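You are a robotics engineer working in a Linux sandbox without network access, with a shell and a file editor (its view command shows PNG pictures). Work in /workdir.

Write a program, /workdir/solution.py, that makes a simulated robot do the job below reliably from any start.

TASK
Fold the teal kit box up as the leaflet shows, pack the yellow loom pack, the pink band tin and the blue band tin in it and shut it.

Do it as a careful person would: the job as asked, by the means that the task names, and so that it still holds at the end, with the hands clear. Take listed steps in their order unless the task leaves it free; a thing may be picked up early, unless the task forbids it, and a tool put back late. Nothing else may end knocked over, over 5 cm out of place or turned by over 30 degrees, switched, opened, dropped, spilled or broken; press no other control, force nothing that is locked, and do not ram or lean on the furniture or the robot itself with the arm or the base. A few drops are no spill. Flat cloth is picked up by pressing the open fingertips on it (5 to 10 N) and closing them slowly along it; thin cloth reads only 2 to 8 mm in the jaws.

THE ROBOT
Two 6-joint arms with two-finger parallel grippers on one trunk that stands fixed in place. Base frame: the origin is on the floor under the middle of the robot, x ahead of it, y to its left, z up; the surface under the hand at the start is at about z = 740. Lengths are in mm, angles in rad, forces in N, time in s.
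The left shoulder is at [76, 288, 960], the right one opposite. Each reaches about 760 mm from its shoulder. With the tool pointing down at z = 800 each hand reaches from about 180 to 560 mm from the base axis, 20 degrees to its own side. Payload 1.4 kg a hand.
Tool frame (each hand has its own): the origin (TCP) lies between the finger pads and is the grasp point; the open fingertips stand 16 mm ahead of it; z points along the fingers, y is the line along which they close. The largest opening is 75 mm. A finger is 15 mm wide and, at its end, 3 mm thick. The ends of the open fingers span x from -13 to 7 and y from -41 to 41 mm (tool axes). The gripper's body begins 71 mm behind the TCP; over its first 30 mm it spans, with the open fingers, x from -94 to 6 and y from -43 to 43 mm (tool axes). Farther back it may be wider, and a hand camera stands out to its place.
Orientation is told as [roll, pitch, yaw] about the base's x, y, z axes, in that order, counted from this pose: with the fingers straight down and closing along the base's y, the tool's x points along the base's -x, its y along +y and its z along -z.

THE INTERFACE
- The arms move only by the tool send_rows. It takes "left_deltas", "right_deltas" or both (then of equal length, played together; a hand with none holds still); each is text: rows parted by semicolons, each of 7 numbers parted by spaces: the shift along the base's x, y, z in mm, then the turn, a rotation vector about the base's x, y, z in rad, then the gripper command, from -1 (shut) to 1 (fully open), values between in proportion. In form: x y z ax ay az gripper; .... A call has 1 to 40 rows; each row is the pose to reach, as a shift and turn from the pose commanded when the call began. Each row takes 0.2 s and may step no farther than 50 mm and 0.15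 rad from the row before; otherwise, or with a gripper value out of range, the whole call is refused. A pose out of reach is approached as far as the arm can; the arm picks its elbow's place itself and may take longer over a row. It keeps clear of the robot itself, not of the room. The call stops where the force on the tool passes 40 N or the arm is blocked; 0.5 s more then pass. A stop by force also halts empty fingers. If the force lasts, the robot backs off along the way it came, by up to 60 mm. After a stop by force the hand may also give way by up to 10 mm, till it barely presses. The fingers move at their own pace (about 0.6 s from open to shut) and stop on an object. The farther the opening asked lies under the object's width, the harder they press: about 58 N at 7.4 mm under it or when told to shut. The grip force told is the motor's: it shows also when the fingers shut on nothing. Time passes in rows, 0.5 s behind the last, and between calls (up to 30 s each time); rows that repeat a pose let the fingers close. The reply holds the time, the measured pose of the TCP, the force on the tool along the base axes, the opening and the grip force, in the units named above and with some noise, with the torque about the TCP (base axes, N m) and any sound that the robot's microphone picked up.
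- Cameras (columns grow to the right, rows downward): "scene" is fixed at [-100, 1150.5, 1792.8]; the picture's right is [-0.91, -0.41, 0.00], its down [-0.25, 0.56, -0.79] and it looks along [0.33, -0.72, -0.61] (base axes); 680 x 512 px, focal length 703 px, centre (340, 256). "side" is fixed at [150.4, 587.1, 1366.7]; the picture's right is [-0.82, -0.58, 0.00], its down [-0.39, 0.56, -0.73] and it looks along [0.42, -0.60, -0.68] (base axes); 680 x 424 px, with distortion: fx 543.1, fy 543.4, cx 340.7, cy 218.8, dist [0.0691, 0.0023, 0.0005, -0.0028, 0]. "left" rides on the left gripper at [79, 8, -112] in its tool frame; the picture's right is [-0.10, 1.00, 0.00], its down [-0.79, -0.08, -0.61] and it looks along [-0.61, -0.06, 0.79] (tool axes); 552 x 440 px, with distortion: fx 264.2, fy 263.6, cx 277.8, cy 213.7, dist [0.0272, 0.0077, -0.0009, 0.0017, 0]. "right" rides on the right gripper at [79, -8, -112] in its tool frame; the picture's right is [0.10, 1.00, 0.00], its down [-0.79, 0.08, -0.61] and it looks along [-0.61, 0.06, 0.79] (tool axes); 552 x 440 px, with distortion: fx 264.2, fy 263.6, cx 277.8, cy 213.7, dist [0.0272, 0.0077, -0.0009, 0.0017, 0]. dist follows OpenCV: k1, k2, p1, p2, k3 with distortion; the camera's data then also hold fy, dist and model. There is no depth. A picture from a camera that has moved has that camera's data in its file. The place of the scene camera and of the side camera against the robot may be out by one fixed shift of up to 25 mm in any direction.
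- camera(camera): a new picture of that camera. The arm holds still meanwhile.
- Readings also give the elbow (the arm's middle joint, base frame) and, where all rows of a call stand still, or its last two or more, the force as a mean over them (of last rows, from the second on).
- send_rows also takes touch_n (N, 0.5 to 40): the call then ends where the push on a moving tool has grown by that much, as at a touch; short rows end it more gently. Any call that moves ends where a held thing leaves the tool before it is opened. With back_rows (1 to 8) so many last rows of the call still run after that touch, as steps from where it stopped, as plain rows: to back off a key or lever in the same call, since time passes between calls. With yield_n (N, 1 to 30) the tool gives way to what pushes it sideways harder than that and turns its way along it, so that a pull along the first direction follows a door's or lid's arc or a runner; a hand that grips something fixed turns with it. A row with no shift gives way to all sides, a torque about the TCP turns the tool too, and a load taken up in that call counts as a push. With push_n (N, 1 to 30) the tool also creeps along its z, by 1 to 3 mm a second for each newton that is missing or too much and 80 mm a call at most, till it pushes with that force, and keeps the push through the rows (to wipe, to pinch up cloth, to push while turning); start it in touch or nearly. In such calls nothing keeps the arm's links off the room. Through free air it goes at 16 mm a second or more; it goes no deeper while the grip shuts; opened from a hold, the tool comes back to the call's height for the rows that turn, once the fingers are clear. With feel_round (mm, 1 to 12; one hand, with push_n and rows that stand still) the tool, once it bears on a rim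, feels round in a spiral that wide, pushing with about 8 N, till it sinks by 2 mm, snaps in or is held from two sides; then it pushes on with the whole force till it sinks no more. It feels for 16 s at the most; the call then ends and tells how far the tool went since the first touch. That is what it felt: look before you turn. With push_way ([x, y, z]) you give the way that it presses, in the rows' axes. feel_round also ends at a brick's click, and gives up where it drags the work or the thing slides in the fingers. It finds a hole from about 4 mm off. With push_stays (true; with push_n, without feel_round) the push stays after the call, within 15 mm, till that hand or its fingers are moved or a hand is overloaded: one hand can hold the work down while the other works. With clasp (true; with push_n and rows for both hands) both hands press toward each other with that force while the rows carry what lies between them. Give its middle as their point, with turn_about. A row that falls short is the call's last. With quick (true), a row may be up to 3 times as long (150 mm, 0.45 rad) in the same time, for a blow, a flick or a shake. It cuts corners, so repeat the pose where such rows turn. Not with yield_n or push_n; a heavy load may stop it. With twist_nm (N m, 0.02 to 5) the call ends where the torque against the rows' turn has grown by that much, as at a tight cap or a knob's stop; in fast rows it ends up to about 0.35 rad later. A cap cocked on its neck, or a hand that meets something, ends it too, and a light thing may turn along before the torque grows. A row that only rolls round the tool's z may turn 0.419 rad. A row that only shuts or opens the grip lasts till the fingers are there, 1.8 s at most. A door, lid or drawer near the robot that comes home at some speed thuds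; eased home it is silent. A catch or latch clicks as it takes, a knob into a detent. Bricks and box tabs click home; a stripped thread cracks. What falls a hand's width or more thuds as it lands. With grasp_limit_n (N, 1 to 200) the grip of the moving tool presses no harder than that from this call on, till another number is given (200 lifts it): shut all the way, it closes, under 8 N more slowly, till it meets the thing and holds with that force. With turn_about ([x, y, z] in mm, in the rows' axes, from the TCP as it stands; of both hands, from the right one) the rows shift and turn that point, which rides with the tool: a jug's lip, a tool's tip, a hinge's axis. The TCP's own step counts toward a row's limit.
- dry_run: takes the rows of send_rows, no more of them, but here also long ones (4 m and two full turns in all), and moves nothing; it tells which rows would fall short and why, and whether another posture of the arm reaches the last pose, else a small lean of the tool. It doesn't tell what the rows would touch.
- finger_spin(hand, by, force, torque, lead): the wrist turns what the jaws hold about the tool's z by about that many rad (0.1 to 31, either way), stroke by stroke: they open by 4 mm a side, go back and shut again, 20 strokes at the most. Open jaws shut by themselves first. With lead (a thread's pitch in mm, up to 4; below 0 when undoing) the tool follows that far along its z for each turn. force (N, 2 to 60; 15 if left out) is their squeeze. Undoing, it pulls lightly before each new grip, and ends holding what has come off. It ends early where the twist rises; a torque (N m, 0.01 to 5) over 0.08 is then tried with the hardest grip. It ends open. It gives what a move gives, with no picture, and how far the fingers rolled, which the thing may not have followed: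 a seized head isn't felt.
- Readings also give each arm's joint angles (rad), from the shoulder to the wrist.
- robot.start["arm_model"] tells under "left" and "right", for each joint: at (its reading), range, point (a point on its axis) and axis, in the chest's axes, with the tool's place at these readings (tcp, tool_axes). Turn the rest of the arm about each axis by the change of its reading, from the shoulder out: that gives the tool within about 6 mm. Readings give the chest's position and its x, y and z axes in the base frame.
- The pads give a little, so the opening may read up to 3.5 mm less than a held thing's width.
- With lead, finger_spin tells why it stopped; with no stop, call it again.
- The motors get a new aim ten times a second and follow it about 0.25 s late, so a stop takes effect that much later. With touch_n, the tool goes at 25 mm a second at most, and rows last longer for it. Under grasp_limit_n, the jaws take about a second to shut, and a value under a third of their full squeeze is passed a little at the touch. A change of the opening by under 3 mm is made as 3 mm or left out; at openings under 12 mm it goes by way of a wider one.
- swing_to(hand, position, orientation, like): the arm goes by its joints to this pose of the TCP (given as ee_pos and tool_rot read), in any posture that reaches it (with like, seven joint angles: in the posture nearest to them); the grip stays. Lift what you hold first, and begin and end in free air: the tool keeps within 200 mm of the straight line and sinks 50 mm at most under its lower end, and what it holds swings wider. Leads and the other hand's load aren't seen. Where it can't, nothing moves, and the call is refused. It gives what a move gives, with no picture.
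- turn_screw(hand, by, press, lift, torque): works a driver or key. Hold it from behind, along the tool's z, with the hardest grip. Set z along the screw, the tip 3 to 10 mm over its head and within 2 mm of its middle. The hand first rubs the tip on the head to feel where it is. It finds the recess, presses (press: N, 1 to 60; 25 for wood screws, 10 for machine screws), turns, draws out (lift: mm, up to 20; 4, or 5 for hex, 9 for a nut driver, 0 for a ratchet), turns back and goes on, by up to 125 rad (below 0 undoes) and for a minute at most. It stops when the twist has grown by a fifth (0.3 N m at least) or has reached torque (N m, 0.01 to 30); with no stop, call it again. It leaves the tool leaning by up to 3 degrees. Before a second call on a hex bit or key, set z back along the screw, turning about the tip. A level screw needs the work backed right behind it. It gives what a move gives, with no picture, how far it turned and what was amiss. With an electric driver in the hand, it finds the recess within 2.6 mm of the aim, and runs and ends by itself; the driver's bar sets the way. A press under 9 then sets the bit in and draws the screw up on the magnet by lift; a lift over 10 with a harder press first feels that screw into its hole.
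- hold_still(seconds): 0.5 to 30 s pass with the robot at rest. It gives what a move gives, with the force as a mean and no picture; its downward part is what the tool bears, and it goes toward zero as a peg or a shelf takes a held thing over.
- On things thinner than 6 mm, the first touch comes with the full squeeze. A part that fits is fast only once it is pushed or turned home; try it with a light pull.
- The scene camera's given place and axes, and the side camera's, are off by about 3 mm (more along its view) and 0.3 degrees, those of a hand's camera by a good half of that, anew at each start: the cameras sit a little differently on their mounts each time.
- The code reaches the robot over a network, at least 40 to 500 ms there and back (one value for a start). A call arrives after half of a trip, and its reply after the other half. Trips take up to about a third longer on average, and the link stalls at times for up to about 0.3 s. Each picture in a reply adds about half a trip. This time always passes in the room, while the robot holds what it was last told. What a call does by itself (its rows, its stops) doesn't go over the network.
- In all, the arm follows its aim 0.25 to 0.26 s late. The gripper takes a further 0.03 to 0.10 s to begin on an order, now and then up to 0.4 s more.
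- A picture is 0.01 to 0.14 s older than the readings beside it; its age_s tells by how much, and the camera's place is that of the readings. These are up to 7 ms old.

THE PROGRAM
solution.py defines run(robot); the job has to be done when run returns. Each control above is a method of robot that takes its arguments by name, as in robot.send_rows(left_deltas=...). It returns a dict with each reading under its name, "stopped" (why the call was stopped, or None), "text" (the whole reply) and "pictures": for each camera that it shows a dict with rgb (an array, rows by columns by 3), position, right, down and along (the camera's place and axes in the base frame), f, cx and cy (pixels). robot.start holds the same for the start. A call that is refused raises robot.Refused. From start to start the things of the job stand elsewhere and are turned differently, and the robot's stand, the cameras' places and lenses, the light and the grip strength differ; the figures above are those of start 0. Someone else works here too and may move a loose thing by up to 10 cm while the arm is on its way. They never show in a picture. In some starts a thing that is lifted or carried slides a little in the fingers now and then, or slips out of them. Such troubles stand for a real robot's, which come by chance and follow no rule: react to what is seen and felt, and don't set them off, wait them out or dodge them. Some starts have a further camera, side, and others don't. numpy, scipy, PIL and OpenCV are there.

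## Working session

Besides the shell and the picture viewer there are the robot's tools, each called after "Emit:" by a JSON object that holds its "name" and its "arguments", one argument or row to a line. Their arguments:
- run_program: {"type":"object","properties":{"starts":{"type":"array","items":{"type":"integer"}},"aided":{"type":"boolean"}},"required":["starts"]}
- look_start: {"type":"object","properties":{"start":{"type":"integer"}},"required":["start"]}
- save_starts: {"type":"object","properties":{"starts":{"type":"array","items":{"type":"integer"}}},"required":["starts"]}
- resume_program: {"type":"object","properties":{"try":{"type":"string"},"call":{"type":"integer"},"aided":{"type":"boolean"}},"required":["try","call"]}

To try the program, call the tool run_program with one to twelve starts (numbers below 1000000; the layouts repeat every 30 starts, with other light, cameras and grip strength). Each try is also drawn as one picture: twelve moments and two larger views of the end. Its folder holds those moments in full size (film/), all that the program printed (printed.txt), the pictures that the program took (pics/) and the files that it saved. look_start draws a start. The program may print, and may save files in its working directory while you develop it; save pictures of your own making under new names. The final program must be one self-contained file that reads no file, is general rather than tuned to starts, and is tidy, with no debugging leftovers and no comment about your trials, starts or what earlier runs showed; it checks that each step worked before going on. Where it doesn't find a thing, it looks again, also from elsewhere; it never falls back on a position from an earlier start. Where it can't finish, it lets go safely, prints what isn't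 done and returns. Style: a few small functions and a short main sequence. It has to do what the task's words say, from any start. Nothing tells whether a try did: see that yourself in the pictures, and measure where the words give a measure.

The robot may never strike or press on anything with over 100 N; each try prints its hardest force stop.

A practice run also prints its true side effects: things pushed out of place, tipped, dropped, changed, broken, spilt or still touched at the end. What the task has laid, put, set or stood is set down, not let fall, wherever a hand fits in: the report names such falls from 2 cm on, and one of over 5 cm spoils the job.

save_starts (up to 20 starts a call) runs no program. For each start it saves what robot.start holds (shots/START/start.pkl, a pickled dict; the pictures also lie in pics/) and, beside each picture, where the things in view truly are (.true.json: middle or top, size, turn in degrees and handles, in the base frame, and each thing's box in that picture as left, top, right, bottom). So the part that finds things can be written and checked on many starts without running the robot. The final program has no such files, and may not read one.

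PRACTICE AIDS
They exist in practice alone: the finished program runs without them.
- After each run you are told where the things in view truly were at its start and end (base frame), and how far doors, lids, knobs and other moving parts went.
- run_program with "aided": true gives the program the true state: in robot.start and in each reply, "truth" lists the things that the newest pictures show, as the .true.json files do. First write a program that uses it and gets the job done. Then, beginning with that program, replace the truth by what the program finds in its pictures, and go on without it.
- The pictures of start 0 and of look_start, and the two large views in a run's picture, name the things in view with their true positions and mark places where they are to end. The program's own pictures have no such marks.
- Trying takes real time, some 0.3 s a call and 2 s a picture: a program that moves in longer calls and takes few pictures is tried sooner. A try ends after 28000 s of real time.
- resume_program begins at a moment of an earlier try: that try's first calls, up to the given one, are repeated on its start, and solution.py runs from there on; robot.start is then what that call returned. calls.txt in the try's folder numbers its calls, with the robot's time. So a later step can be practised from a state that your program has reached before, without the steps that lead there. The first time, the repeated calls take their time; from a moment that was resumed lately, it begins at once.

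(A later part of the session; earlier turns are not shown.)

```bash
cd /workdir && sed -n 960,1501p solution.py
```

```text
    rig.folds["back ear", side] = 88


def fold_front_ear(rig, side):
    """Sweeps the ear round against the wall that the other hand holds."""
    sweep = [hand(x, y, z, yaw, 36, front) for x, y, z, yaw, front in (
        (160, -60, 80, 70, 8), (135, -97, 55, 70, 0), (112, -95, 22, 70, 0), (114, -55, 22, 70, 4), (112, -36, 22, 70, 8),
        (101, -22, 22, 70, 12), (84, -15, 22, 72, 12), (64, -17, 22, 76, 12), (49, -25, 22, 80, 8), (42, -36, 22, 84, 5))]
    rig.move(side, (sweep[0], 0, FREE), *sweep[1:3], step=25, wait=0)
    rig.move(side, *sweep[3:-1], (sweep[-1], None, (-1, -2.5, 0)), step=10, wait=2)
    rig.move(side, (hand(44, -20, 30, 80, 36, 12), None, FREE), hand(70, -15, 75, 70, 36, 12), step=15, wait=0)
    rig.folds["front ear", side] = 88


def push_back_wall(rig, side, force):
    """Pushes the back wall upright from behind: while it leans back, its ear holds the side wall's top up.
    Tells whether the hand reached there."""
    reached = rig.attempt(side, (hand(*READY), 0, FREE), *BEHIND, step=25, wait=0)
    if reached:
        rig.move(side, hand(62, 66, 44, 0, 50, 3), (hand(62, 58, 44, 0, 50, 3), None, (0, -force, 0)), step=6)
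    return reached


def leave_back_wall(rig, side):
    rig.move(side, (BEHIND[-1], None, FREE), *BEHIND[-2::-1], hand(*READY), step=25, wait=0)


def inner_tip(x, z, out, width=0, inward=0, up=0):
    """A hand astride a side wall, given by the place of its inner fingertip."""
    return hand(x, -4, z, 0, out, 31) @ shift(0, -width / 2), width, (-inward, 0, up)


def outer_tip(x, z, out, width, inward=0, up=0):
    return hand(x, -4, z, 0, out, 31) @ shift(0, width / 2), width, (-inward, 0, up)


def raise_side(rig, side):
    """Tilts the box to get a finger under a flat side flap, raises that and turns its end over the ears."""
    def under(wall, top):
        """A point of the inner wall's underside at these angles of the creases."""
        return (85.7 + 50 * cos(wall) + 4.7 * cos(wall + top / 2) + 30 * cos(wall + top),
                0.75 + 50 * sin(wall) + 4.7 * sin(wall + top / 2) + 30 * sin(wall + top))

    grip, tilt = rig.aim(-side), np.interp(rig.box[1, 3], (150, 220), (9, 5))
    rig.move(side, inner_tip(205, 70, 35), inner_tip(205, 12, 45), step=25, wait=0)
    rig.move(-side, (grip, None, FREE), shift(85, 0, 13) @ ry(tilt) @ shift(-85) @ grip, step=8)
    rig.move(side, inner_tip(178, 12, 45), step=10, wait=0)
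    rig.move(-side, grip, (grip, None, (0, 0, -15)), step=8)
    rig.move(side, inner_tip(165, 25, 45), inner_tip(*under(30, 18), 45, 0, 0.5, 0.5),
             inner_tip(*under(50, 28), 42, 0, 1), inner_tip(*under(70, 35), 35, 0, 1.3))
    rig.move(side, inner_tip(*under(88, 45), 30, 36, 1.5, -0.5), inner_tip(*under(91, 70), 30, 54, 1, -1.5),
             inner_tip(53, 50, 30, 45, 0.5, -2), step=10, wait=0)
    rig.folds.update({("outer", side): 60, ("top", side): 44, ("inner", side): 66})


def raise_side_again(rig, side):
    """Pushes a wall that has sprung open upright with one finger, and its end down with the other."""
    rig.move(side, outer_tip(175, 70, 40, 75), outer_tip(140, 18, 45, 75), step=25, wait=0)
    rig.move(side, outer_tip(105, 24, 45, 75, 0.5), outer_tip(89, 26, 45, 75, 1.5), outer_tip(89, 26, 36, 60, 1.5, -0.5),
             outer_tip(89, 25, 28, 48, 1, -1.5), step=8, wait=0)


def pinch_side(rig, side):
    """Pinches the double wall together over the ears and shears it down, so that its tabs enter their slots."""
    grip, rig.heard = rig.aim(-side), ""
    rig.move(side, inner_tip(55, 35, 20, 36, 0, -2), inner_tip(64, 24, 8, 24, 0, -1.5), step=10)
    pinch = (outer_tip(87, 22, -3, 17), outer_tip(87, 22, 4, 12, up=0.5), outer_tip(86.5, 22, 12, 0, up=0.5),
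             outer_tip(84, 22, 0, 0, up=-2))
    rig.together({side: pinch, -side: [(grip, None, (0, 0, -force)) for force in (6, 6, 6, 15)]}, step=6, wait=2)
    if not 4 < rig.arms[side].opening < 7.5:
        raise Trouble("a side wall did not roll over")
    rig.box = rig.box @ shift(side * (rig.tip(side)[0, 3] - 83.3))
    if rig.box[1, 3] > 175:
        carry(rig, spot(385, 160, 8), side)
    lean = -16
    rig.move(side, outer_tip(84, 22, lean, 0, up=-5), step=6, wait=2)
    for farther in (-24, -28, -32) if side == RIGHT else ():
        if "click" in rig.heard or not rig.attempt(side, outer_tip(84, 22, farther, 0, up=-13.5), step=6, wait=2):
            break
        lean = farther
    rig.move(side, outer_tip(84, 22, lean, 0), inner_tip(76, 22, lean + 4, 18 - lean / 2), inner_tip(71, 26, 0, 26),
             inner_tip(71, 70, 5, 26), step=15, wait=0)
    if "click" not in rig.heard:
        look(rig, side, ("outer", side))
        if rig.folds["outer", side] < 80:
            raise Trouble("a side wall sprang open")


def lock_side(rig, side):
    """Presses on the top of a double wall till its tabs click into the floor; the other hand lets go."""
    def tip(z, force=0):
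        return shift(83, 0, z) @ rz(30 if side == RIGHT else 0) @ hand(yaw=90, front=26), 0, (0, 0, -force)

    rig.move(side, tip(80), tip(60), step=20, wait=0)
    rig.move(side, tip(53), tip(53, 14), step=4)
    if "click" not in rig.heard:
        let_go(rig)
    if "click" not in rig.heard and push_back_wall(rig, -side, 3.5):
        rig.move(side, tip(53, 5), tip(53, 14), tip(53, 5), tip(53, 24))
        leave_back_wall(rig, -side)
    lift_off(rig, side)
    rig.move(side, hand(*READY), step=30, wait=0)
    if "click" not in rig.heard:
        raise Trouble("the tabs of a side wall did not click")
    rig.folds.update({"back": 90, ("outer", side): 90, ("top", side): 90, ("inner", side): 90})


# ---------------------------------------------------------------- the lid

def lid_frame(lid):
    """z runs up the lid from its crease, y out of its outer face; at 0 it is upright, at 90 shut."""
    return shift(0, 51, 50.75) @ rx(lid)


def tuck_frame(lid, tuck):
    return lid_frame(lid) @ shift(0, 0, 99.6) @ rx(tuck)


def turn_wing(rig, side):
    """Pinches a wing that stands out and turns it forward."""
    def held(angle):
        return shift(77.2, 51) @ rz(-angle) @ hand(26, 0, 112, 90, np.interp(angle, (0, 135), (30, 20)))

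    start = held(rig.folds.get(("wing", side), 0))
    rig.move(side, (back(start, 70), 45, FREE), start, (start, 0), step=20, wait=2)
    if not 0.5 < rig.arms[side].opening < 3:
        raise Trouble("a wing is not between the fingers")
    rig.move(side, *map(held, (20, 45, 70, 90, 115, 135, 115, 90, 72)), (held(72), 30), back(held(72), 60))
    rig.folds["wing", side] = 70


def crease_wing(rig, side):
    """Squeezes a wing against the lid, from where it springs back to square; tells whether both were felt."""
    def jaws(x, width, ahead=25):
        return hand(77.2 + x, 51 - ahead + width / 2, 105, 90, 45), width

    rig.move(side, (*jaws(75, 45), FREE), step=25, wait=0)
    rig.move(side, jaws(25, 45), jaws(0, 45), jaws(-12, 45, 22), jaws(-22, 45, 16))
    rig.move(side, jaws(-22, 3, 3.5), step=6, wait=2)
    caught = 3.9 < rig.arms[side].opening < 8
    rig.move(side, jaws(-22, 45), jaws(25, 45), jaws(75, 45), wait=0)
    rig.folds["wing", side] = 92
    return caught


def fold_tuck(rig):
    """Pinches the tuck flap and turns it while it leads the lid back, where that stays open."""
    def held(lid, tuck):
        return tuck_frame(lid, tuck) @ hand(42, 0, 24, 90, 20)

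    rig.move(RIGHT, (shift(110) @ held(0, 28), 70, FREE), held(0, 28), (held(0, 28), 0), step=20, wait=2)
    if not 0.5 < rig.arms[RIGHT].opening < 3:
        raise Trouble("the tuck flap is not between the fingers")
    rig.move(RIGHT, *[held(-90 * share, 28 + 112 * share) for share in np.linspace(0, 1, 8)[1:]])
    rig.move(RIGHT, held(-75, 117), held(-60, 95), held(-45, 72), (held(-45, 72), 30), back(held(-45, 72), 50))
    rig.folds["tuck"] = 70


def behind_lid(lid, width, lean, depth=22, push=FREE, out=42):
    """The right hand astride the lid's end, its rear fingertip on the lid so far under the tuck flap's crease."""
    tip = lid_frame(lid) @ shift(32, 1, 99.6) @ rx(max(lean - lid, 0)) @ shift(0, 0, -depth)
    return shift(*tip[:3, 3]) @ rx(lean) @ hand(0, -width / 2, 0, 90, out), width, push


def squeezing(lid, tuck, push=FREE):
    """The fingertips hold the lid and the tuck flap at these angles."""
    half = (180 - tuck) / 2
    return behind_lid(lid, 47 * sin(half) + 1.5, min(lid - half, 42), 21, push)


def catch_tuck(rig):
    """Pushes the lid forward from where it rests and takes it and the tuck flap between the fingertips.
    The flap is bent before it can meet the hand that holds the box."""
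    rest = np.clip(rig.folds["lid"], -48, 20 if rig.holder else 52)

    def push(lid, along=0):
        return rx(lid)[:3, :3] @ (0, -np.interp(lid - rest, (0, 25, 65), (0, 1.4, 2.2)), -along)

    def pushing(lid, width=70):
        lean, depth, out = (np.interp(lid, (-44, -15, 20, 52), values)
                            for values in ((13, 8, -29, -5), (9, 14, 11, 18), (29, 32, 42, 42)))
        return behind_lid(lid, width, lean, depth, push(lid), out)

    start = shift(0, np.interp(rest, (-44, 0, 52), (18, 12, 6))) @ pushing(rest)[0]
    rig.move(RIGHT, (shift(110, 0, 45) @ start, 70, FREE), back(start, 50), start, step=20)
    lid = max(rest, 20)
    rig.move(RIGHT, *map(pushing, np.linspace(rest, lid, 7)))
    rig.move(RIGHT, pushing(lid, 38), step=6, wait=2)
    for least, tuck, along in ((22, 95, 2), (28, 115, 3), (35, 135, 3)):
        lid = max(rest, least)
        rig.move(RIGHT, squeezing(lid, tuck, push(lid, along if rig.holder else 1)), step=6, wait=2)
    if rig.arms[RIGHT].opening > 25:
        raise Trouble("the tuck flap stands edgewise between the fingers")
    return lid


def shut_lid(rig):
    """Leads the tuck flap behind the front wall; the front finger then rises clear while the rear one presses on.
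    The push is steep, since the box is no longer held and would slide."""
    rest, down = rig.folds["lid"], np.array([0, 0, -1.0])
    lid = catch_tuck(rig)
    force = np.interp(rest, (0, 50), (2.8, 1.5))
    rig.move(RIGHT, squeezing(lid, 135, force * (down + (0, -0.25, 0))), wait=0)
    let_go(rig)
    for lid in np.arange(54, 88, 2.5):
        rig.move(RIGHT, squeezing(lid, 135, force * down), step=8)
        if rig.tip(RIGHT)[2, 3] < 73:
            break
    rig.move(RIGHT, behind_lid(lid + 3, 26, 20, 23, force * down), behind_lid(lid + 7, 34, 0, 25, force * down),
             *[behind_lid(90, 34, -6, 28, force * down) for force in (4, 8)], step=6)
    rig.folds.update(lid=88, tuck=102)
    rig.move(RIGHT, behind_lid(90, 34, -6, 28), shift(z=60) @ behind_lid(90, 34, 10, 28)[0], wait=0)


def press_lid(rig):
    """Presses the lid home near its front edge, once the tuck flap is in."""
    home = on_card(shift(12, -36, 50.75) @ hand(0, 0, 0, 0, 10, 15), 20)
    rig.move(RIGHT, (shift(z=60) @ home, 20, FREE), shift(z=36) @ home, step=30, wait=0)
    rig.move(RIGHT, (shift(z=22) @ home, None, (0, 0, -1.5)), home, (home, None, (0, 0, -10)), step=6)
    if rig.tip(RIGHT)[2, 3] - home[2, 3] > 7:
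        raise Trouble("the lid does not go down")
    rig.folds.update(lid=88, tuck=102)
    lift_off(rig, RIGHT)


# ---------------------------------------------------------------- the goods

# For each thing: its hue, its least saturation, its length and width, and from where to where up it is coloured.
GOODS = {"yellow loom pack": (52, 0.25, 70, 34, 0, 20), "pink band tin": (338, 0.16, 42, 42, 13, 19),
         "blue band tin": (220, 0.24, 42, 42, 13, 19)}
# For each thing: its x in the box, the hand's yaw there, and the least and most that it may lean there.
SLOTS = dict(zip(GOODS, ((0, 0, 5, 33), (-46, 90, 22, 32), (46, 90, 4, 12))))
BOARD = 8.0
CORNER = np.array([150.0, -580.0])


def top_view(view, height):
    """Hue, saturation and brightness at a height over the table, a pixel a mm; the table is white."""
    grey = view.rgb[::4, ::4].reshape(-1, 3) + 1
    grey = grey[(grey.min(1) > 0.7 * grey.max(1)) & (grey.mean(1) > np.median(grey))]
    x, y = np.mgrid[:600, :850] + CORNER[:, None, None]
    pixels = view.project(np.dstack([x, y, np.full_like(x, TABLE + height)])).astype(np.float32)
    flat = cv2.remap(view.rgb / np.median(grey, 0), pixels, None, cv2.INTER_LINEAR)
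    return cv2.cvtColor(cv2.GaussianBlur(flat, (0, 0), 1), cv2.COLOR_RGB2HSV)


def find_thing(view, name, support=BOARD - 1):
    """The pose of a thing's underside, y along its length, if the picture shows most of its outline."""
    hue, saturation, length, width, low, high = GOODS[name]
    hsv = top_view(view, support + high)
    off = np.abs((hsv[..., 0] - hue + 180) % 360 - 180)
    mask = np.float32((off < (11 if length > width else 20)) & (hsv[..., 1] > saturation) & (hsv[..., 2] > 0.1))
    blobs, best = cv2.GaussianBlur(mask, (0, 0), 14), (0.6 if length > width else 0.3, None)
    if length > width:
        rim, turns = np.array(symmetric([(width / 2, -length / 2), (width / 2, length / 2)])), range(0, 180, 3)
    else:
        rim, turns = np.array([(cos(angle), sin(angle)) for angle in range(0, 360, 10)]) * width / 2, [0]
    for _ in range(3):
        peak = cv2.minMaxLoc(blobs)[3]
        cv2.circle(blobs, peak, 55, 0, -1)
        around, middle = cv2.getRectSubPix(mask, (201, 201), peak), CORNER + peak[::-1]
        skirt = (view.pose[:2, 3] - middle) * (high - low) / (view.pose[2, 3] - TABLE - support - low)
        for turn in turns:
            top = rim @ rz(turn)[:2, :2].T + 70
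            hull = cv2.convexHull(np.int32(np.vstack([top, top + skirt])[:, ::-1] * 8))
            shape = cv2.fillConvexPoly(np.zeros((141, 141), np.float32), hull, 1, shift=3)
            kernel = cv2.GaussianBlur(shape, (0, 0), 2) - cv2.GaussianBlur(shape, (0, 0), 5)
            _, score, _, at = cv2.minMaxLoc(cv2.matchTemplate(around, kernel / (kernel * shape).sum(), cv2.TM_CCORR))
            if score > best[0]:
                best = score, shift(*(middle + at[::-1] - 30), TABLE + support) @ rz(turn)
    return best[1]


def find_goods(rig, *names):
    """Looks over the table, from one place after another, till all of these are seen."""
    for x, y, yaw, front in ((350, -250, 0, 20), (380, -140, 20, 20), (360, -380, -10, 15), (310, -200, 0, 0),
                             (480, -200, 20, 25), (310, -350, 0, 0), (480, -330, 0, 25), (310, -80, 30, 0)):
        rig.move(RIGHT, (inv(rig.box) @ spot(x, y) @ hand(0, 0, 140, yaw, 0, front), 75, FREE), step=35, wait=2)
        view = rig.view(RIGHT)
        seen = {name: find_thing(view, name) for name in names}
        rig.places.update({name: place for name, place in seen.items() if place is not None})
        names = [name for name in names if seen[name] is None]
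        if not names:
            return
    raise Trouble("not found: the " + " and the ".join(names))


def lies_in_box(rig, name):
    """Looks into the box: whether the thing is on its floor."""
    rig.move(RIGHT, (hand(10, 15, 105, 0, 5, 16), 75, FREE), step=30, wait=2)
    view = rig.view(RIGHT)
    locate(rig, view)
    place = find_thing(view, name, CARD)
    return place is not None and np.all(np.abs((inv(rig.box) @ place)[:2, 3]) < (68, 36))


def grip_on(rig, name, place):
    """The hand's pose on a thing: leaning as it will in the box, with the camera clear of the trunk."""
    arm, (length, width) = rig.arms[RIGHT], GOODS[name][2:4]
    easy = arm.reach(spot(380, -200, -25) @ hand(z=40, front=15), arm.q)
    for lean in sorted(range(-20, 46, 5), key=lambda lean: abs(lean - np.mean(SLOTS[name][2:]))):
        grips = [place @ rz(turn) @ hand(z=4, front=lean) for turn in range(0, 360, 180 if length > width else 15)]
        grips = [grip for grip in grips if apply(grip, [(83, -8, -138), (-44, 0, -250)])[:, 0].min() > 205]
        postures = [(arm.reach(shift(z=62) @ grip, easy, 0.1), arm.reach(grip, easy, 0.1), grip) for grip in grips]
        options = [(norm(q - easy), grip) for above, q, grip in postures if above is not None and q is not None]
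        if options:
            return inv(rig.box) @ min(options, key=lambda option: option[0])[1]
    raise Trouble(f"the {name} is out of reach")


def take(rig, name):
    """Goes over a thing, looks again from there till it is where it was thought to be, and grips it gently."""
    width = GOODS[name][3]
    rig.move(RIGHT, hand(*READY), step=30, wait=0)
    for _ in range(4):
        expected = rig.places[name]
        rig.move(RIGHT, (shift(z=60) @ grip_on(rig, name, expected), width + 28, FREE), step=30, wait=2)
        place = find_thing(rig.view(RIGHT), name)
        if place is None:
            find_goods(rig, name)
        else:
            rig.places[name] = place
        if norm(difference(rig.places[name], expected)[0]) < 15:
            break
    else:
        raise Trouble(f"the {name} does not lie still")
    grip = grip_on(rig, name, rig.places[name])
    rig.move(RIGHT, (shift(z=50) @ grip, width + 28), step=20, wait=0)
    rig.move(RIGHT, shift(z=30) @ grip, grip, shift(z=-5) @ grip, step=8)
    above = rig.tip(RIGHT)[2, 3] - grip[2, 3]
    if above > 12:
        raise Trouble(f"a finger came down on the {name}")
    # A hand that hangs lower than was thought has also seen the thing farther from its camera than it is.
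    rig.move(RIGHT, shift(*grip[:2, 0] * (2.5 + 0.8 * above), above + 1) @ grip, wait=0)
    if not width - 7 < rig.grasp(RIGHT, 10) < width + 4:
        raise Trouble(f"the {name} is not between the fingers")
    rig.load, rig.grip = name, inv(rig.places[name]) @ rig.box @ rig.tip(RIGHT)
    rig.lifted.add(name)
    rig.move(RIGHT, shift(z=45) @ rig.aim(RIGHT), wait=0)


def lower(rig, target):
    """Lowers the carried thing till it stands; returns how far above the target the hand is held up."""
    rig.move(RIGHT, shift(z=6) @ target, (shift(z=-2) @ target, None, (0, 0, -2)), step=7)
    return rig.tip(RIGHT)[2, 3] - target[2, 3]


def release(rig):
    aim, rig.load = rig.aim(RIGHT), None
    rig.move(RIGHT, (aim, rig.arms[RIGHT].opening + 14, FREE), aim, aim, shift(z=40) @ aim, step=20, wait=0)
    rig.move(RIGHT, shift(z=64) @ aim, step=20, wait=0, grasp_limit_n=200)


def put(rig, name):
    """Carries the held thing in front of the lid's wing into the box and sets it down."""
    (x, yaw, least, most), (length, width) = SLOTS[name], GOODS[name][2:4]
    taken = -np.degrees(np.arcsin(rig.grip[2, 0]))
    lean = np.clip(taken, least, most)
    height = rig.grip[2, 3] + length / 2 * sin(abs(taken - lean))
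    slot = shift(x, 3) @ rz(yaw) @ hand(z=CARD + height - 1, front=lean)
    over = shift(0, -15, 79) @ slot
    rig.move(RIGHT, shift(185 - x, -5) @ over, over, step=20, wait=2)
    locate(rig, rig.view(RIGHT))
    rig.move(RIGHT, over, shift(z=63) @ slot, wait=2)
    rig.move(RIGHT, shift(z=28) @ slot, step=7)
    if rig.tip(RIGHT)[2, 3] - slot[2, 3] > 40 or rig.arms[RIGHT].opening < width - 7:
        raise Trouble(f"the {name} does not go into the box")
    if lower(rig, slot) > 5 and lower(rig, shift(8 * np.sign(x)) @ slot) > 20:
        raise Trouble(f"something is in the way of the {name}")
    release(rig)


def put_back(rig):
    """Sets a thing that is still carried down where it was taken from."""
    if rig.load:
        grip = inv(rig.box) @ rig.places[rig.load] @ rig.grip
        rig.move(RIGHT, shift(z=60) @ grip, step=25)
        lower(rig, grip)
        release(rig)


# ---------------------------------------------------------------- the job

def check(rig, side, fold, least, most=180, also=()):
    """Measures a fold, and others that may have moved with it."""
    stand_aside(rig, -side)
    look(rig, side, fold, *also)
    if not least < rig.folds[fold] < most:
        raise Trouble(f"the fold stands at {rig.folds[fold]:.0f} degrees")


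def packing_spot(rig):
    """Near enough for the right hand to pack the box, and clear of the goods."""
    y = np.clip(rig.goods_edge + 165, 60, 120)
    return spot(np.interp(y, (90, 120), (375, 355)), y, 4)


def bend_back_wall(rig):
    if rig.folds.get("back", 0) < 22:
        x, y = rig.box[:2, 3]
        clear = np.clip(rig.goods_edge + 275, 80, 240)
        rig.station = spot(max(385, x - 31), clear, 3 + (clear - 60) * 0.03)
        y = np.clip(y + 20, 0, max(clear, 180))
        bring(rig, spot(max(min(x - 8, 325, 530 - y), x - 85), y, 9))
        start_back_wall(rig, rig.station)
    check(rig, LEFT, "back", 22)


def bend_front_wall(rig):
    if rig.folds.get("front", 0) < 13:
        bring(rig, rig.station, 25)
        start_front_wall(rig)
    check(rig, LEFT, "front", 13, also=["back"])


def stand_back_wall(rig):
    if rig.folds["back"] < 80:
        bring(rig, rig.station, 25)
        fold_back_wall(rig)
    check(rig, LEFT, "back", 80)


def make_side(rig, side):
    flat = min(rig.folds.get((name, side), 0) for name in ("outer", "inner")) < 15
    if flat:
        rig.folds.update({(name, side): 0 for name in ("outer", "top", "inner")})
    if side == LEFT:
        hold(rig, RIGHT)
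        carry(rig, spot(390, max(packing_spot(rig)[1, 3], 90), 0))
    elif rig.holder:
        carry(rig, rig.station if flat else spot(385, min(rig.box[1, 3], 155), 6))
    else:
        if rig.folds.get(("back ear", RIGHT), 0) < 30:
            bring(rig, rig.station, 15)
        raise_front_wall(rig)
    look(rig, side)
    if flat:
        fold_back_ear(rig, side)
        fold_front_ear(rig, side)
    if side == RIGHT and push_back_wall(rig, side, 1.5):
        leave_back_wall(rig, side)
    if flat:
        raise_side(rig, side)
    else:
        raise_side_again(rig, side)
    pinch_side(rig, side)
    lock_side(rig, side)


def fold_wing(rig, side):
    hold(rig, -side)
    if side == RIGHT:
        carry(rig, packing_spot(rig))
    if rig.folds.get(("wing", side), 0) < 30:
        turn_wing(rig, side)
    if not crease_wing(rig, side):
        let_go(rig)
        check(rig, -side, ("wing", side), 82)


def open_lid(rig):
    if rig.folds.get("lid", 0) > -30:
        hold(rig, LEFT)
        fold_tuck(rig)
    let_go(rig)
    check(rig, RIGHT, "lid", -90, -30)


def pack(rig, name):
    if not rig.load:
        look(rig, RIGHT)
        if name in rig.lifted and lies_in_box(rig, name):
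            return
        take(rig, name)
    put(rig, name)
    if not lies_in_box(rig, name):
        raise Trouble(f"the {name} is not seen in the box")


def close(rig):
    if rig.folds["lid"] < 20:
        # The holding hand lies low, so that the tuck flap's corner passes it.
        hold(rig, LEFT, hand(48, -51, 41, 90, 59))
        carry(rig, spot(388, rig.box[1, 3], 0))
    if rig.folds["lid"] < 62:
        look(rig, RIGHT)
        rig.move(RIGHT, hand(*READY), step=30, wait=0)
        shut_lid(rig)
    check(rig, RIGHT, "lid", 62)
    press_lid(rig)
    check(rig, RIGHT, "lid", 72)


# Each step: what it does, its function with its arguments, and the folds to measure after a trouble.
STEPS = [
    ("find the flat box", survey, (), ()),
    ("draw it clear of the goods", free_blank, (), ()),
    ("bend the back wall", bend_back_wall, (), ("back",)),
    ("bend the front wall", bend_front_wall, (), ("front", "back")),
    ("stand the back wall up", stand_back_wall, (), ("back",)),
    ("fold and lock the right side", make_side, (RIGHT,), (("outer", RIGHT),)),
    ("fold and lock the left side", make_side, (LEFT,), (("outer", LEFT),)),
    ("fold the lid's left wing", fold_wing, (LEFT,), ()),
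    ("fold the lid's right wing", fold_wing, (RIGHT,), ()),
    ("fold the tuck flap", open_lid, (), ("lid",)),
    *((f"pack the {name}", pack, (name,), ()) for name in GOODS),
    ("shut the lid", close, (), ("lid",))]


def achieve(rig, title, step, arguments, loose):
    """Does a step; after a trouble it draws back, looks and tries again. Tells whether it worked."""
    for attempt in range(4):
        try:
            if attempt:
                withdraw(rig)
                if rig.folds.get(("inner", RIGHT)) == 90:
                    let_go(rig)
                look(rig, RIGHT if rig.holder else LEFT, *loose)
                withdraw(rig)
            step(rig, *arguments)
            return True
        except (Trouble, rig.robot.Refused) as trouble:
            print(f"Trying to {title}: {trouble}")
    return False


def finish(rig):
    """Sets down what is still carried, lets go of the box and takes the hands clear."""
    for part, *arguments in ((withdraw,), (put_back,), (let_go,), (stand_aside, LEFT, RIGHT)):
        try:
            part(rig, *arguments)
        except (Trouble, rig.robot.Refused) as trouble:
            print(f"The hands may not be clear: {trouble}")


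def run(robot):
    rig = Rig(robot)
    for number, step in enumerate(STEPS):
        if not achieve(rig, *step):
            print("Not done:", "; ".join(title for title, *_ in STEPS[number:]))
            break
    finish(rig)
```

Emit:
{"name": "run_program", "arguments": {
  "starts": [400,401,402,403,404,405,406,407,408,409,410,411]
}}

```text
start 400: the program ran to its end; ended at 954 s after 656 calls; force stops 0; side effects: none; picture: runs/152_start400/film.png
truly, at the start (base frame, mm): teal kit box middle [277.0, 181.0, 741.0], turned -93.0 degrees; yellow loom pack middle [457.0, -241.0, 758.0], turned -119.0 degrees; teal kit box inside top [281.0, 181.0, 742.0], turned -93.0 degrees; pink band tin middle [325.0, -169.0, 757.0], turned -119.0 degrees; blue band tin middle [391.0, -205.0, 757.0], turned -119.0 degrees; party goods board middle [391.0, -205.0, 744.0], turned -119.0 degrees; teal kit box right outer wall middle [271.0, 70.0, 741.0], turned to -0.0 degrees (shut 90.0, open 0.0); teal kit box right wall top middle [270.0, 43.0, 741.0], turned to -0.0 degrees (shut 90.0, open 0.0); teal kit box right front ear middle [197.0, 80.0, 741.0], turned to -0.0 degrees (shut 90.0, open 0.0); teal kit box right inner wall middle [269.0, 17.0, 741.0], turned to -0.0 degrees (shut 90.0, open 0.0); teal kit box right back ear middle [346.0, 72.0, 741.0], turned to 0.0 degrees (shut 90.0, open 0.0); teal kit box front wall middle [201.0, 185.0, 741.0], turned to 0.0 degrees (shut 90.0, open 0.0); teal kit box back wall middle [353.0, 178.0, 741.0], turned to -0.0 degrees (shut 90.0, open 0.0); teal kit box right lid wing middle [425.0, 78.0, 741.0], turned to 0.0 degrees (shut 90.0, open 0.0); teal kit box lid middle [428.0, 174.0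, 741.0], turned to -0.0 degrees (shut 90.0, open 0.0); teal kit box left outer wall middle [282.0, 292.0, 741.0], turned to -0.0 degrees (shut 90.0, open 0.0)
truly, at the end (base frame, mm): teal kit box middle [405.0, 58.0, 741.0], turned -93.0 degrees; yellow loom pack middle [399.0, 56.0, 752.0], turned 178.0 degrees; teal kit box inside top [409.0, 58.0, 742.0], turned -93.0 degrees; pink band tin middle [401.0, 102.0, 751.0], turned 15.0 degrees; blue band tin middle [401.0, 9.0, 751.0], turned -1.0 degrees; party goods board middle [391.0, -205.0, 744.0], turned -119.0 degrees; teal kit box right wall top middle [400.0, -25.0, 791.0], turned to 91.8 degrees (shut 90.0, open 0.0); teal kit box left wall top middle [410.0, 142.0, 791.0], turned to 95.8 degrees (shut 90.0, open 0.0); teal kit box left front ear middle [381.0, 143.0, 765.0], turned to 89.4 degrees (shut 90.0, open 0.0); teal kit box right front ear middle [371.0, -24.0, 765.0], turned to 89.4 degrees (shut 90.0, open 0.0); teal kit box right outer wall middle [400.0, -28.0, 766.0], turned to 89.5 degrees (shut 90.0, open 0.0); teal kit box left outer wall middle [410.0, 144.0, 766.0], turned to 89.5 degrees (shut 90.0, open 0.0); teal kit box right inner wall middle [401.0, -22.0, 767.0], turned to 87.4 degrees (shut 90.0, open 0.0); teal kit box right lid wing middle [400.0, -18.0, 771.0], turned to 92.9 degrees (shut 90.0, open 0.0); teal kit box left inner wall middle [410.0, 139.0, 766.0], turned to 83.3 degrees (shut 90.0, open 0.0); teal kit box left lid wing middle [409.0, 135.0, 771.0], turned to 93.4 degrees (shut 90.0, open 0.0)
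truly, parts that move: teal kit box right outer wall turns from 90 (shut) to 0 (open) degrees: -0 at the start, -0.7 to 90.5 on the way, 89.5 at the end; teal kit box right wall top turns from 90 (shut) to 0 (open) degrees: -0 at the start, -0.3 to 102.3 on the way, 91.8 at the end; teal kit box right front ear turns from 90 (shut) to 0 (open) degrees: -0 at the start, -0 to 172 on the way, 89.4 at the end; teal kit box right inner wall turns from 90 (shut) to 0 (open) degrees: -0 at the start, -0 to 106.1 on the way, 87.4 at the end; teal kit box right back ear turns from 90 (shut) to 0 (open) degrees: 0 at the start, -71.2 to 169.1 on the way, 89.4 at the end; teal kit box front wall turns from 90 (shut) to 0 (open) degrees: 0 at the start, -0.2 to 91.1 on the way, 89.4 at the end; teal kit box back wall turns from 90 (shut) to 0 (open) degrees: -0 at the start, -0 to 164.9 on the way, 91 at the end; teal kit box right lid wing turns from 90 (shut) to 0 (open) degrees: 0 at the start, -0.4 to 172 on the way, 92.9 at the end
Trying to fold and lock the right side: a back ear did not come round

start 401: the program ran to its end; ended at 507 s after 421 calls; force stops 0; side effects: none; picture: runs/152_start401/film.png
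truly, at the start (base frame, mm): teal kit box middle [436.0, 145.0, 741.0], turned -78.0 degrees; yellow loom pack middle [427.0, -85.0, 760.0], turned 16.0 degrees; teal kit box inside top [439.0, 146.0, 742.0], turned -78.0 degrees; pink band tin middle [468.0, -229.0, 758.0], turned 16.0 degrees; blue band tin middle [447.0, -157.0, 759.0], turned 16.0 degrees; teal kit box front wall middle [362.0, 129.0, 741.0], turned to 0.0 degrees (shut 90.0, open 0.0); teal kit box left front ear middle [340.0, 232.0, 741.0], turned to -0.0 degrees (shut 90.0, open 0.0); teal kit box right front ear middle [385.0, 26.0, 741.0], turned to -0.0 degrees (shut 90.0, open 0.0); teal kit box left outer wall middle [412.0, 253.0, 741.0], turned to -0.0 degrees (shut 90.0, open 0.0); teal kit box right outer wall middle [459.0, 36.0, 741.0], turned to 0.0 degrees (shut 90.0, open 0.0); teal kit box left wall top middle [406.0, 280.0, 741.0], turned to -0.0 degrees (shut 90.0, open 0.0); teal kit box right wall top middle [465.0, 10.0, 741.0], turned to -0.1 degrees (shut 90.0, open 0.0); teal kit box left inner wall middle [400.0, 306.0, 741.0], turned to -0.0 degrees (shut 90.0, open 0.0); teal kit box back wall middle [510.0, 161.0, 741.0], turned to -0.0 degrees (shut 90.0, open 0.0); teal kit box right inner wall middle [471.0, -16.0, 741.0], turned to -0.0 degrees (shut 90.0, open 0.0); teal kit box left back ear middle [486.0, 264.0, 741.0], turned to 0.0 degrees (shut 90.0, open 0.0)
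truly, at the end (base frame, mm): teal kit box middle [403.0, 144.0, 741.0], turned -89.0 degrees; yellow loom pack middle [425.0, -85.0, 758.0], turned 16.0 degrees; teal kit box inside top [407.0, 144.0, 742.0], turned -89.0 degrees; pink band tin middle [467.0, -229.0, 757.0], turned 16.0 degrees; blue band tin middle [446.0, -157.0, 757.0], turned 16.0 degrees; teal kit box right wall top middle [406.0, 26.0, 783.0], turned to 36.1 degrees (shut 90.0, open 0.0); teal kit box left inner wall middle [399.0, 308.0, 743.0], turned to 0.6 degrees (shut 90.0, open 0.0); teal kit box right inner wall middle [405.0, 49.0, 793.0], turned to 71.8 degrees (shut 90.0, open 0.0); party goods board middle [446.0, -157.0, 744.0], turned 16.0 degrees; teal kit box left front ear middle [344.0, 244.0, 767.0], turned to 34.2 degrees (shut 90.0, open 0.0); teal kit box right front ear middle [356.0, 59.0, 773.0], turned to 88.7 degrees (shut 90.0, open 0.0); teal kit box left lid wing middle [446.0, 237.0, 843.0], turned to 38.1 degrees (shut 90.0, open 0.0); teal kit box right lid wing middle [461.0, 49.0, 843.0], turned to 1.2 degrees (shut 90.0, open 0.0); teal kit box left wall top middle [400.0, 282.0, 742.0], turned to 0.8 degrees (shut 90.0, open 0.0); teal kit box right outer wall middle [405.0, 42.0, 761.0], turned to 51.4 degrees (shut 90.0, open 0.0); teal kit box left outer wall middle [400.0, 254.0, 741.0], turned to 0.7 degrees (shut 90.0, open 0.0)
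truly, parts that move: teal kit box front wall turns from 90 (shut) to 0 (open) degrees: 0 at the start, -0.2 to 92.1 on the way, 51 at the end; teal kit box left front ear turns from 90 (shut) to 0 (open) degrees: -0 at the start, -0 to 84.9 on the way, 34.2 at the end; teal kit box right front ear turns from 90 (shut) to 0 (open) degrees: -0 at the start, -0 to 172 on the way, 88.7 at the end; teal kit box left outer wall turns from 90 (shut) to 0 (open) degrees: -0 at the start, -0 to 3 on the way, 0.7 at the end; teal kit box right outer wall turns from 90 (shut) to 0 (open) degrees: 0 at the start, 0 to 90.5 on the way, 51.4 at the end; teal kit box left wall top turns from 90 (shut) to 0 (open) degrees: -0 at the start, -0 to 0.9 on the way, 0.8 at the end; teal kit box right wall top turns from 90 (shut) to 0 (open) degrees: -0.1 at the start, -0.3 to 70.1 on the way, 36.1 at the end; teal kit box left inner wall turns from 90 (shut) to 0 (open) degrees: -0 at the start, -0 to 0.7 on the way, 0.6 at the end
Trying to fold and lock the right side: a side wall sprang open
Trying to fold and lock the right side: a side wall sprang open
Trying to fold and lock the right side: a side wall sprang open
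Trying to fold and lock the right side: a side wall sprang open
Not done: fold and lock the right side; fold and lock the left side; fold the lid's left wing; fold the lid's right wing; fold the tuck flap; pack the yellow loom pack; pack the pink band tin; pack the blue band tin; shut the lid

start 402: the program ran to its end; ended at 790 s after 597 calls; force stops 0; side effects: none; picture: runs/152_start402/film.png
truly, at the start (base frame, mm): teal kit box middle [381.0, 54.0, 741.0], turned -86.0 degrees; yellow loom pack middle [412.0, -181.0, 760.0], turned -15.0 degrees; teal kit box inside top [385.0, 54.0, 742.0], turned -86.0 degrees; pink band tin middle [373.0, -325.0, 758.0], turned -15.0 degrees; blue band tin middle [393.0, -253.0, 759.0], turned -15.0 degrees; teal kit box front wall middle [305.0, 48.0, 741.0], turned to 0.0 degrees (shut 90.0, open 0.0); party goods board middle [393.0, -253.0, 745.0], turned -15.0 degrees; teal kit box right front ear middle [314.0, -57.0, 741.0], turned to 0.0 degrees (shut 90.0, open 0.0); teal kit box left front ear middle [300.0, 154.0, 741.0], turned to -0.0 degrees (shut 90.0, open 0.0); teal kit box right outer wall middle [388.0, -57.0, 741.0], turned to 0.0 degrees (shut 90.0, open 0.0); teal kit box left outer wall middle [373.0, 164.0, 741.0], turned to -0.0 degrees (shut 90.0, open 0.0); teal kit box right wall top middle [390.0, -84.0, 741.0], turned to -0.1 degrees (shut 90.0, open 0.0); teal kit box left wall top middle [372.0, 192.0, 741.0], turned to 0.0 degrees (shut 90.0, open 0.0); teal kit box back wall middle [457.0, 59.0, 741.0], turned to -0.0 degrees (shut 90.0, open 0.0); teal kit box right inner wall middle [392.0, -111.0, 741.0], turned to -0.1 degrees (shut 90.0, open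 0.0); teal kit box left inner wall middle [370.0, 218.0, 741.0], turned to 0.0 degrees (shut 90.0, open 0.0)
truly, at the end (base frame, mm): teal kit box middle [405.0, 57.0, 741.0], turned -92.0 degrees; yellow loom pack middle [402.0, 57.0, 752.0], turned -1.0 degrees; teal kit box inside top [409.0, 57.0, 742.0], turned -92.0 degrees; pink band tin middle [400.0, 100.0, 751.0], turned 135.0 degrees; blue band tin middle [402.0, 11.0, 751.0], turned 100.0 degrees; party goods board middle [394.0, -252.0, 744.0], turned -16.0 degrees; teal kit box right wall top middle [402.0, -26.0, 791.0], turned to 93.5 degrees (shut 90.0, open 0.0); teal kit box left wall top middle [408.0, 141.0, 791.0], turned to 95.2 degrees (shut 90.0, open 0.0); teal kit box left front ear middle [379.0, 142.0, 765.0], turned to 89.4 degrees (shut 90.0, open 0.0); teal kit box right front ear middle [373.0, -25.0, 765.0], turned to 89.4 degrees (shut 90.0, open 0.0); teal kit box right outer wall middle [402.0, -29.0, 766.0], turned to 89.5 degrees (shut 90.0, open 0.0); teal kit box left outer wall middle [408.0, 143.0, 766.0], turned to 89.5 degrees (shut 90.0, open 0.0); teal kit box right inner wall middle [402.0, -23.0, 766.0], turned to 85.7 degrees (shut 90.0, open 0.0); teal kit box left inner wall middle [408.0, 138.0, 766.0], turned to 84.0 degrees (shut 90.0, open 0.0); teal kit box left lid wing middle [407.0, 134.0, 771.0], turned to 93.5 degrees (shut 90.0, open 0.0); teal kit box right lid wing middle [401.0, -19.0, 771.0], turned to 93.9 degrees (shut 90.0, open 0.0)
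truly, parts that move: teal kit box front wall turns from 90 (shut) to 0 (open) degrees: 0 at the start, 0 to 93.6 on the way, 89.4 at the end; teal kit box right front ear turns from 90 (shut) to 0 (open) degrees: 0 at the start, 0 to 172 on the way, 89.4 at the end; teal kit box left front ear turns from 90 (shut) to 0 (open) degrees: -0 at the start, -0 to 172 on the way, 89.4 at the end; teal kit box right outer wall turns from 90 (shut) to 0 (open) degrees: 0 at the start, 0 to 90.5 on the way, 89.5 at the end; teal kit box left outer wall turns from 90 (shut) to 0 (open) degrees: -0 at the start, -0.1 to 90.5 on the way, 89.5 at the end; teal kit box right wall top turns from 90 (shut) to 0 (open) degrees: -0.1 at the start, -0.3 to 100.6 on the way, 93.5 at the end; teal kit box left wall top turns from 90 (shut) to 0 (open) degrees: 0 at the start, -0.3 to 100.5 on the way, 95.2 at the end; teal kit box back wall turns from 90 (shut) to 0 (open) degrees: -0 at the start, -0 to 155.6 on the way, 91.1 at the end

start 403: the program ran to its end; ended at 810 s after 604 calls; force stops 0; side effects: none; picture: runs/152_start403/film.png
truly, at the start (base frame, mm): teal kit box middle [280.0, 148.0, 741.0], turned -106.0 degrees; yellow loom pack middle [472.0, -222.0, 758.0], turned -112.0 degrees; teal kit box inside top [284.0, 146.0, 742.0], turned -106.0 degrees; pink band tin middle [333.0, -166.0, 757.0], turned -112.0 degrees; blue band tin middle [402.0, -194.0, 757.0], turned -112.0 degrees; teal kit box back wall middle [353.0, 127.0, 741.0], turned to -0.0 degrees (shut 90.0, open 0.0); teal kit box right back ear middle [323.0, 26.0, 741.0], turned to 0.0 degrees (shut 90.0, open 0.0); teal kit box right outer wall middle [250.0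, 41.0, 741.0], turned to -0.0 degrees (shut 90.0, open 0.0); teal kit box lid middle [425.0, 106.0, 741.0], turned to -0.0 degrees (shut 90.0, open 0.0); teal kit box front wall middle [208.0, 168.0, 741.0], turned to 0.0 degrees (shut 90.0, open 0.0); teal kit box left back ear middle [381.0, 229.0, 741.0], turned to 0.0 degrees (shut 90.0, open 0.0); teal kit box left outer wall middle [311.0, 254.0, 741.0], turned to -0.0 degrees (shut 90.0, open 0.0); teal kit box right wall top middle [242.0, 14.0, 741.0], turned to -0.0 degrees (shut 90.0, open 0.0); teal kit box right lid wing middle [401.0, 14.0, 741.0], turned to 0.0 degrees (shut 90.0, open 0.0); teal kit box right front ear middle [180.0, 67.0, 741.0], turned to -0.0 degrees (shut 90.0, open 0.0); teal kit box left lid wing middle [453.0, 198.0, 741.0], turned to 0.0 degrees (shut 90.0, open 0.0)
truly, at the end (base frame, mm): teal kit box middle [410.0, 57.0, 741.0], turned -91.0 degrees; yellow loom pack middle [411.0, 55.0, 752.0], turned 180.0 degrees; teal kit box inside top [414.0, 57.0, 742.0], turned -91.0 degrees; pink band tin middle [408.0, 101.0, 751.0], turned 24.0 degrees; blue band tin middle [410.0, 7.0, 751.0], turned 7.0 degrees; party goods board middle [402.0, -194.0, 744.0], turned -112.0 degrees; teal kit box right wall top middle [409.0, -27.0, 791.0], turned to 93.7 degrees (shut 90.0, open 0.0); teal kit box left wall top middle [412.0, 141.0, 791.0], turned to 95.4 degrees (shut 90.0, open 0.0); teal kit box right front ear middle [379.0, -26.0, 765.0], turned to 89.4 degrees (shut 90.0, open 0.0); teal kit box left front ear middle [383.0, 141.0, 765.0], turned to 89.4 degrees (shut 90.0, open 0.0); teal kit box right outer wall middle [408.0, -29.0, 766.0], turned to 89.5 degrees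 (shut 90.0, open 0.0); teal kit box right inner wall middle [409.0, -24.0, 766.0], turned to 85.5 degrees (shut 90.0, open 0.0); teal kit box right lid wing middle [408.0, -19.0, 771.0], turned to 92.7 degrees (shut 90.0, open 0.0); teal kit box left outer wall middle [412.0, 143.0, 766.0], turned to 89.5 degrees (shut 90.0, open 0.0); teal kit box left lid wing middle [411.0, 135.0, 771.0], turned to 90.5 degrees (shut 90.0, open 0.0); teal kit box left inner wall middle [412.0, 138.0, 766.0], turned to 83.8 degrees (shut 90.0, open 0.0)
truly, parts that move: teal kit box back wall turns from 90 (shut) to 0 (open) degrees: -0 at the start, -0 to 156.2 on the way, 91.1 at the end; teal kit box right back ear turns from 90 (shut) to 0 (open) degrees: 0 at the start, -37.2 to 172 on the way, 89.5 at the end; teal kit box right outer wall turns from 90 (shut) to 0 (open) degrees: -0 at the start, -0 to 90.5 on the way, 89.5 at the end; teal kit box lid turns from 90 (shut) to 0 (open) degrees: -0 at the start, -84.8 to 91.3 on the way, 91.2 at the end; teal kit box front wall turns from 90 (shut) to 0 (open) degrees: 0 at the start, 0 to 93 on the way, 89.3 at the end; teal kit box left back ear turns from 90 (shut) to 0 (open) degrees: 0 at the start, -37.1 to 161.5 on the way, 89.4 at the end; teal kit box left outer wall turns from 90 (shut) to 0 (open) degrees: -0 at the start, -0 to 90.5 on the way, 89.5 at the end; teal kit box right wall top turns from 90 (shut) to 0 (open) degrees: -0 at the start, -0.3 to 100.5 on the way, 93.7 at the end

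start 404: the program ran to its end; ended at 722 s after 590 calls; force stops 0; side effects: none; picture: runs/152_start404/film.png
truly, at the start (base frame, mm): teal kit box middle [350.0, 238.0, 741.0], turned -121.0 degrees; yellow loom pack middle [446.0, -214.0, 758.0], turned -146.0 degrees; teal kit box inside top [354.0, 236.0, 742.0], turned -121.0 degrees; pink band tin middle [362.0, -90.0, 757.0], turned -146.0 degrees; blue band tin middle [404.0, -152.0, 757.0], turned -146.0 degrees; teal kit box back wall middle [416.0, 199.0, 741.0], turned to -0.0 degrees (shut 90.0, open 0.0); teal kit box right outer wall middle [294.0, 142.0, 741.0], turned to -0.0 degrees (shut 90.0, open 0.0); teal kit box right back ear middle [361.0, 109.0, 741.0], turned to 0.0 degrees (shut 90.0, open 0.0); party goods board middle [404.0, -152.0, 744.0], turned -146.0 degrees; teal kit box right wall top middle [280.0, 119.0, 741.0], turned to -0.0 degrees (shut 90.0, open 0.0); teal kit box front wall middle [285.0, 276.0, 741.0], turned to 0.0 degrees (shut 90.0, open 0.0); teal kit box right front ear middle [233.0, 185.0, 741.0], turned to -0.0 degrees (shut 90.0, open 0.0); teal kit box right inner wall middle [266.0, 96.0, 741.0], turned to -0.0 degrees (shut 90.0, open 0.0); teal kit box lid middle [480.0, 161.0, 741.0], turned to -0.0 degrees (shut 90.0, open 0.0); teal kit box right lid wing middle [433.0, 78.0, 741.0], turned to 0.0 degrees (shut 90.0, open 0.0); teal kit box left back ear middle [468.0, 291.0, 741.0], turned to 0.0 degrees (shut 90.0, open 0.0)
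truly, at the end (base frame, mm): teal kit box middle [405.0, 74.0, 741.0], turned -93.0 degrees; yellow loom pack middle [405.0, 74.0, 752.0], turned 179.0 degrees; teal kit box inside top [409.0, 74.0, 742.0], turned -93.0 degrees; pink band tin middle [402.0, 124.0, 751.0], turned -45.0 degrees; blue band tin middle [402.0, 29.0, 751.0], turned -44.0 degrees; party goods board middle [404.0, -153.0, 744.0], turned -146.0 degrees; teal kit box right wall top middle [401.0, -9.0, 791.0], turned to 89.9 degrees (shut 90.0, open 0.0); teal kit box left wall top middle [410.0, 158.0, 791.0], turned to 95.7 degrees (shut 90.0, open 0.0); teal kit box left front ear middle [380.0, 159.0, 765.0], turned to 89.4 degrees (shut 90.0, open 0.0); teal kit box right front ear middle [372.0, -8.0, 765.0], turned to 89.4 degrees (shut 90.0, open 0.0); teal kit box right outer wall middle [401.0, -12.0, 766.0], turned to 89.5 degrees (shut 90.0, open 0.0); teal kit box left outer wall middle [410.0, 160.0, 766.0], turned to 89.5 degrees (shut 90.0, open 0.0); teal kit box right inner wall middle [401.0, -7.0, 767.0], turned to 89.3 degrees (shut 90.0, open 0.0); teal kit box right lid wing middle [401.0, -2.0, 771.0], turned to 93.0 degrees (shut 90.0, open 0.0); teal kit box left lid wing middle [409.0, 151.0, 771.0], turned to 92.4 degrees (shut 90.0, open 0.0); teal kit box left inner wall middle [409.0, 155.0, 766.0], turned to 83.4 degrees (shut 90.0, open 0.0)
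truly, parts that move: teal kit box back wall turns from 90 (shut) to 0 (open) degrees: -0 at the start, -0 to 158.2 on the way, 90.9 at the end; teal kit box right outer wall turns from 90 (shut) to 0 (open) degrees: -0 at the start, -0 to 90.5 on the way, 89.5 at the end; teal kit box right back ear turns from 90 (shut) to 0 (open) degrees: 0 at the start, -43.9 to 170.5 on the way, 89.4 at the end; teal kit box right wall top turns from 90 (shut) to 0 (open) degrees: -0 at the start, -0.4 to 100.3 on the way, 89.9 at the end; teal kit box front wall turns from 90 (shut) to 0 (open) degrees: 0 at the start, 0 to 93.5 on the way, 89.4 at the end; teal kit box right front ear turns from 90 (shut) to 0 (open) degrees: -0 at the start, -0 to 172 on the way, 89.4 at the end; teal kit box right inner wall turns from 90 (shut) to 0 (open) degrees: -0 at the start, -0 to 103.3 on the way, 89.3 at the end; teal kit box lid turns from 90 (shut) to 0 (open) degrees: -0 at the start, -83.8 to 91.5 on the way, 91.5 at the end

start 405: the program ran to its end; ended at 998 s after 594 calls; force stops 0; side effects: none; picture: runs/152_start405/film.png
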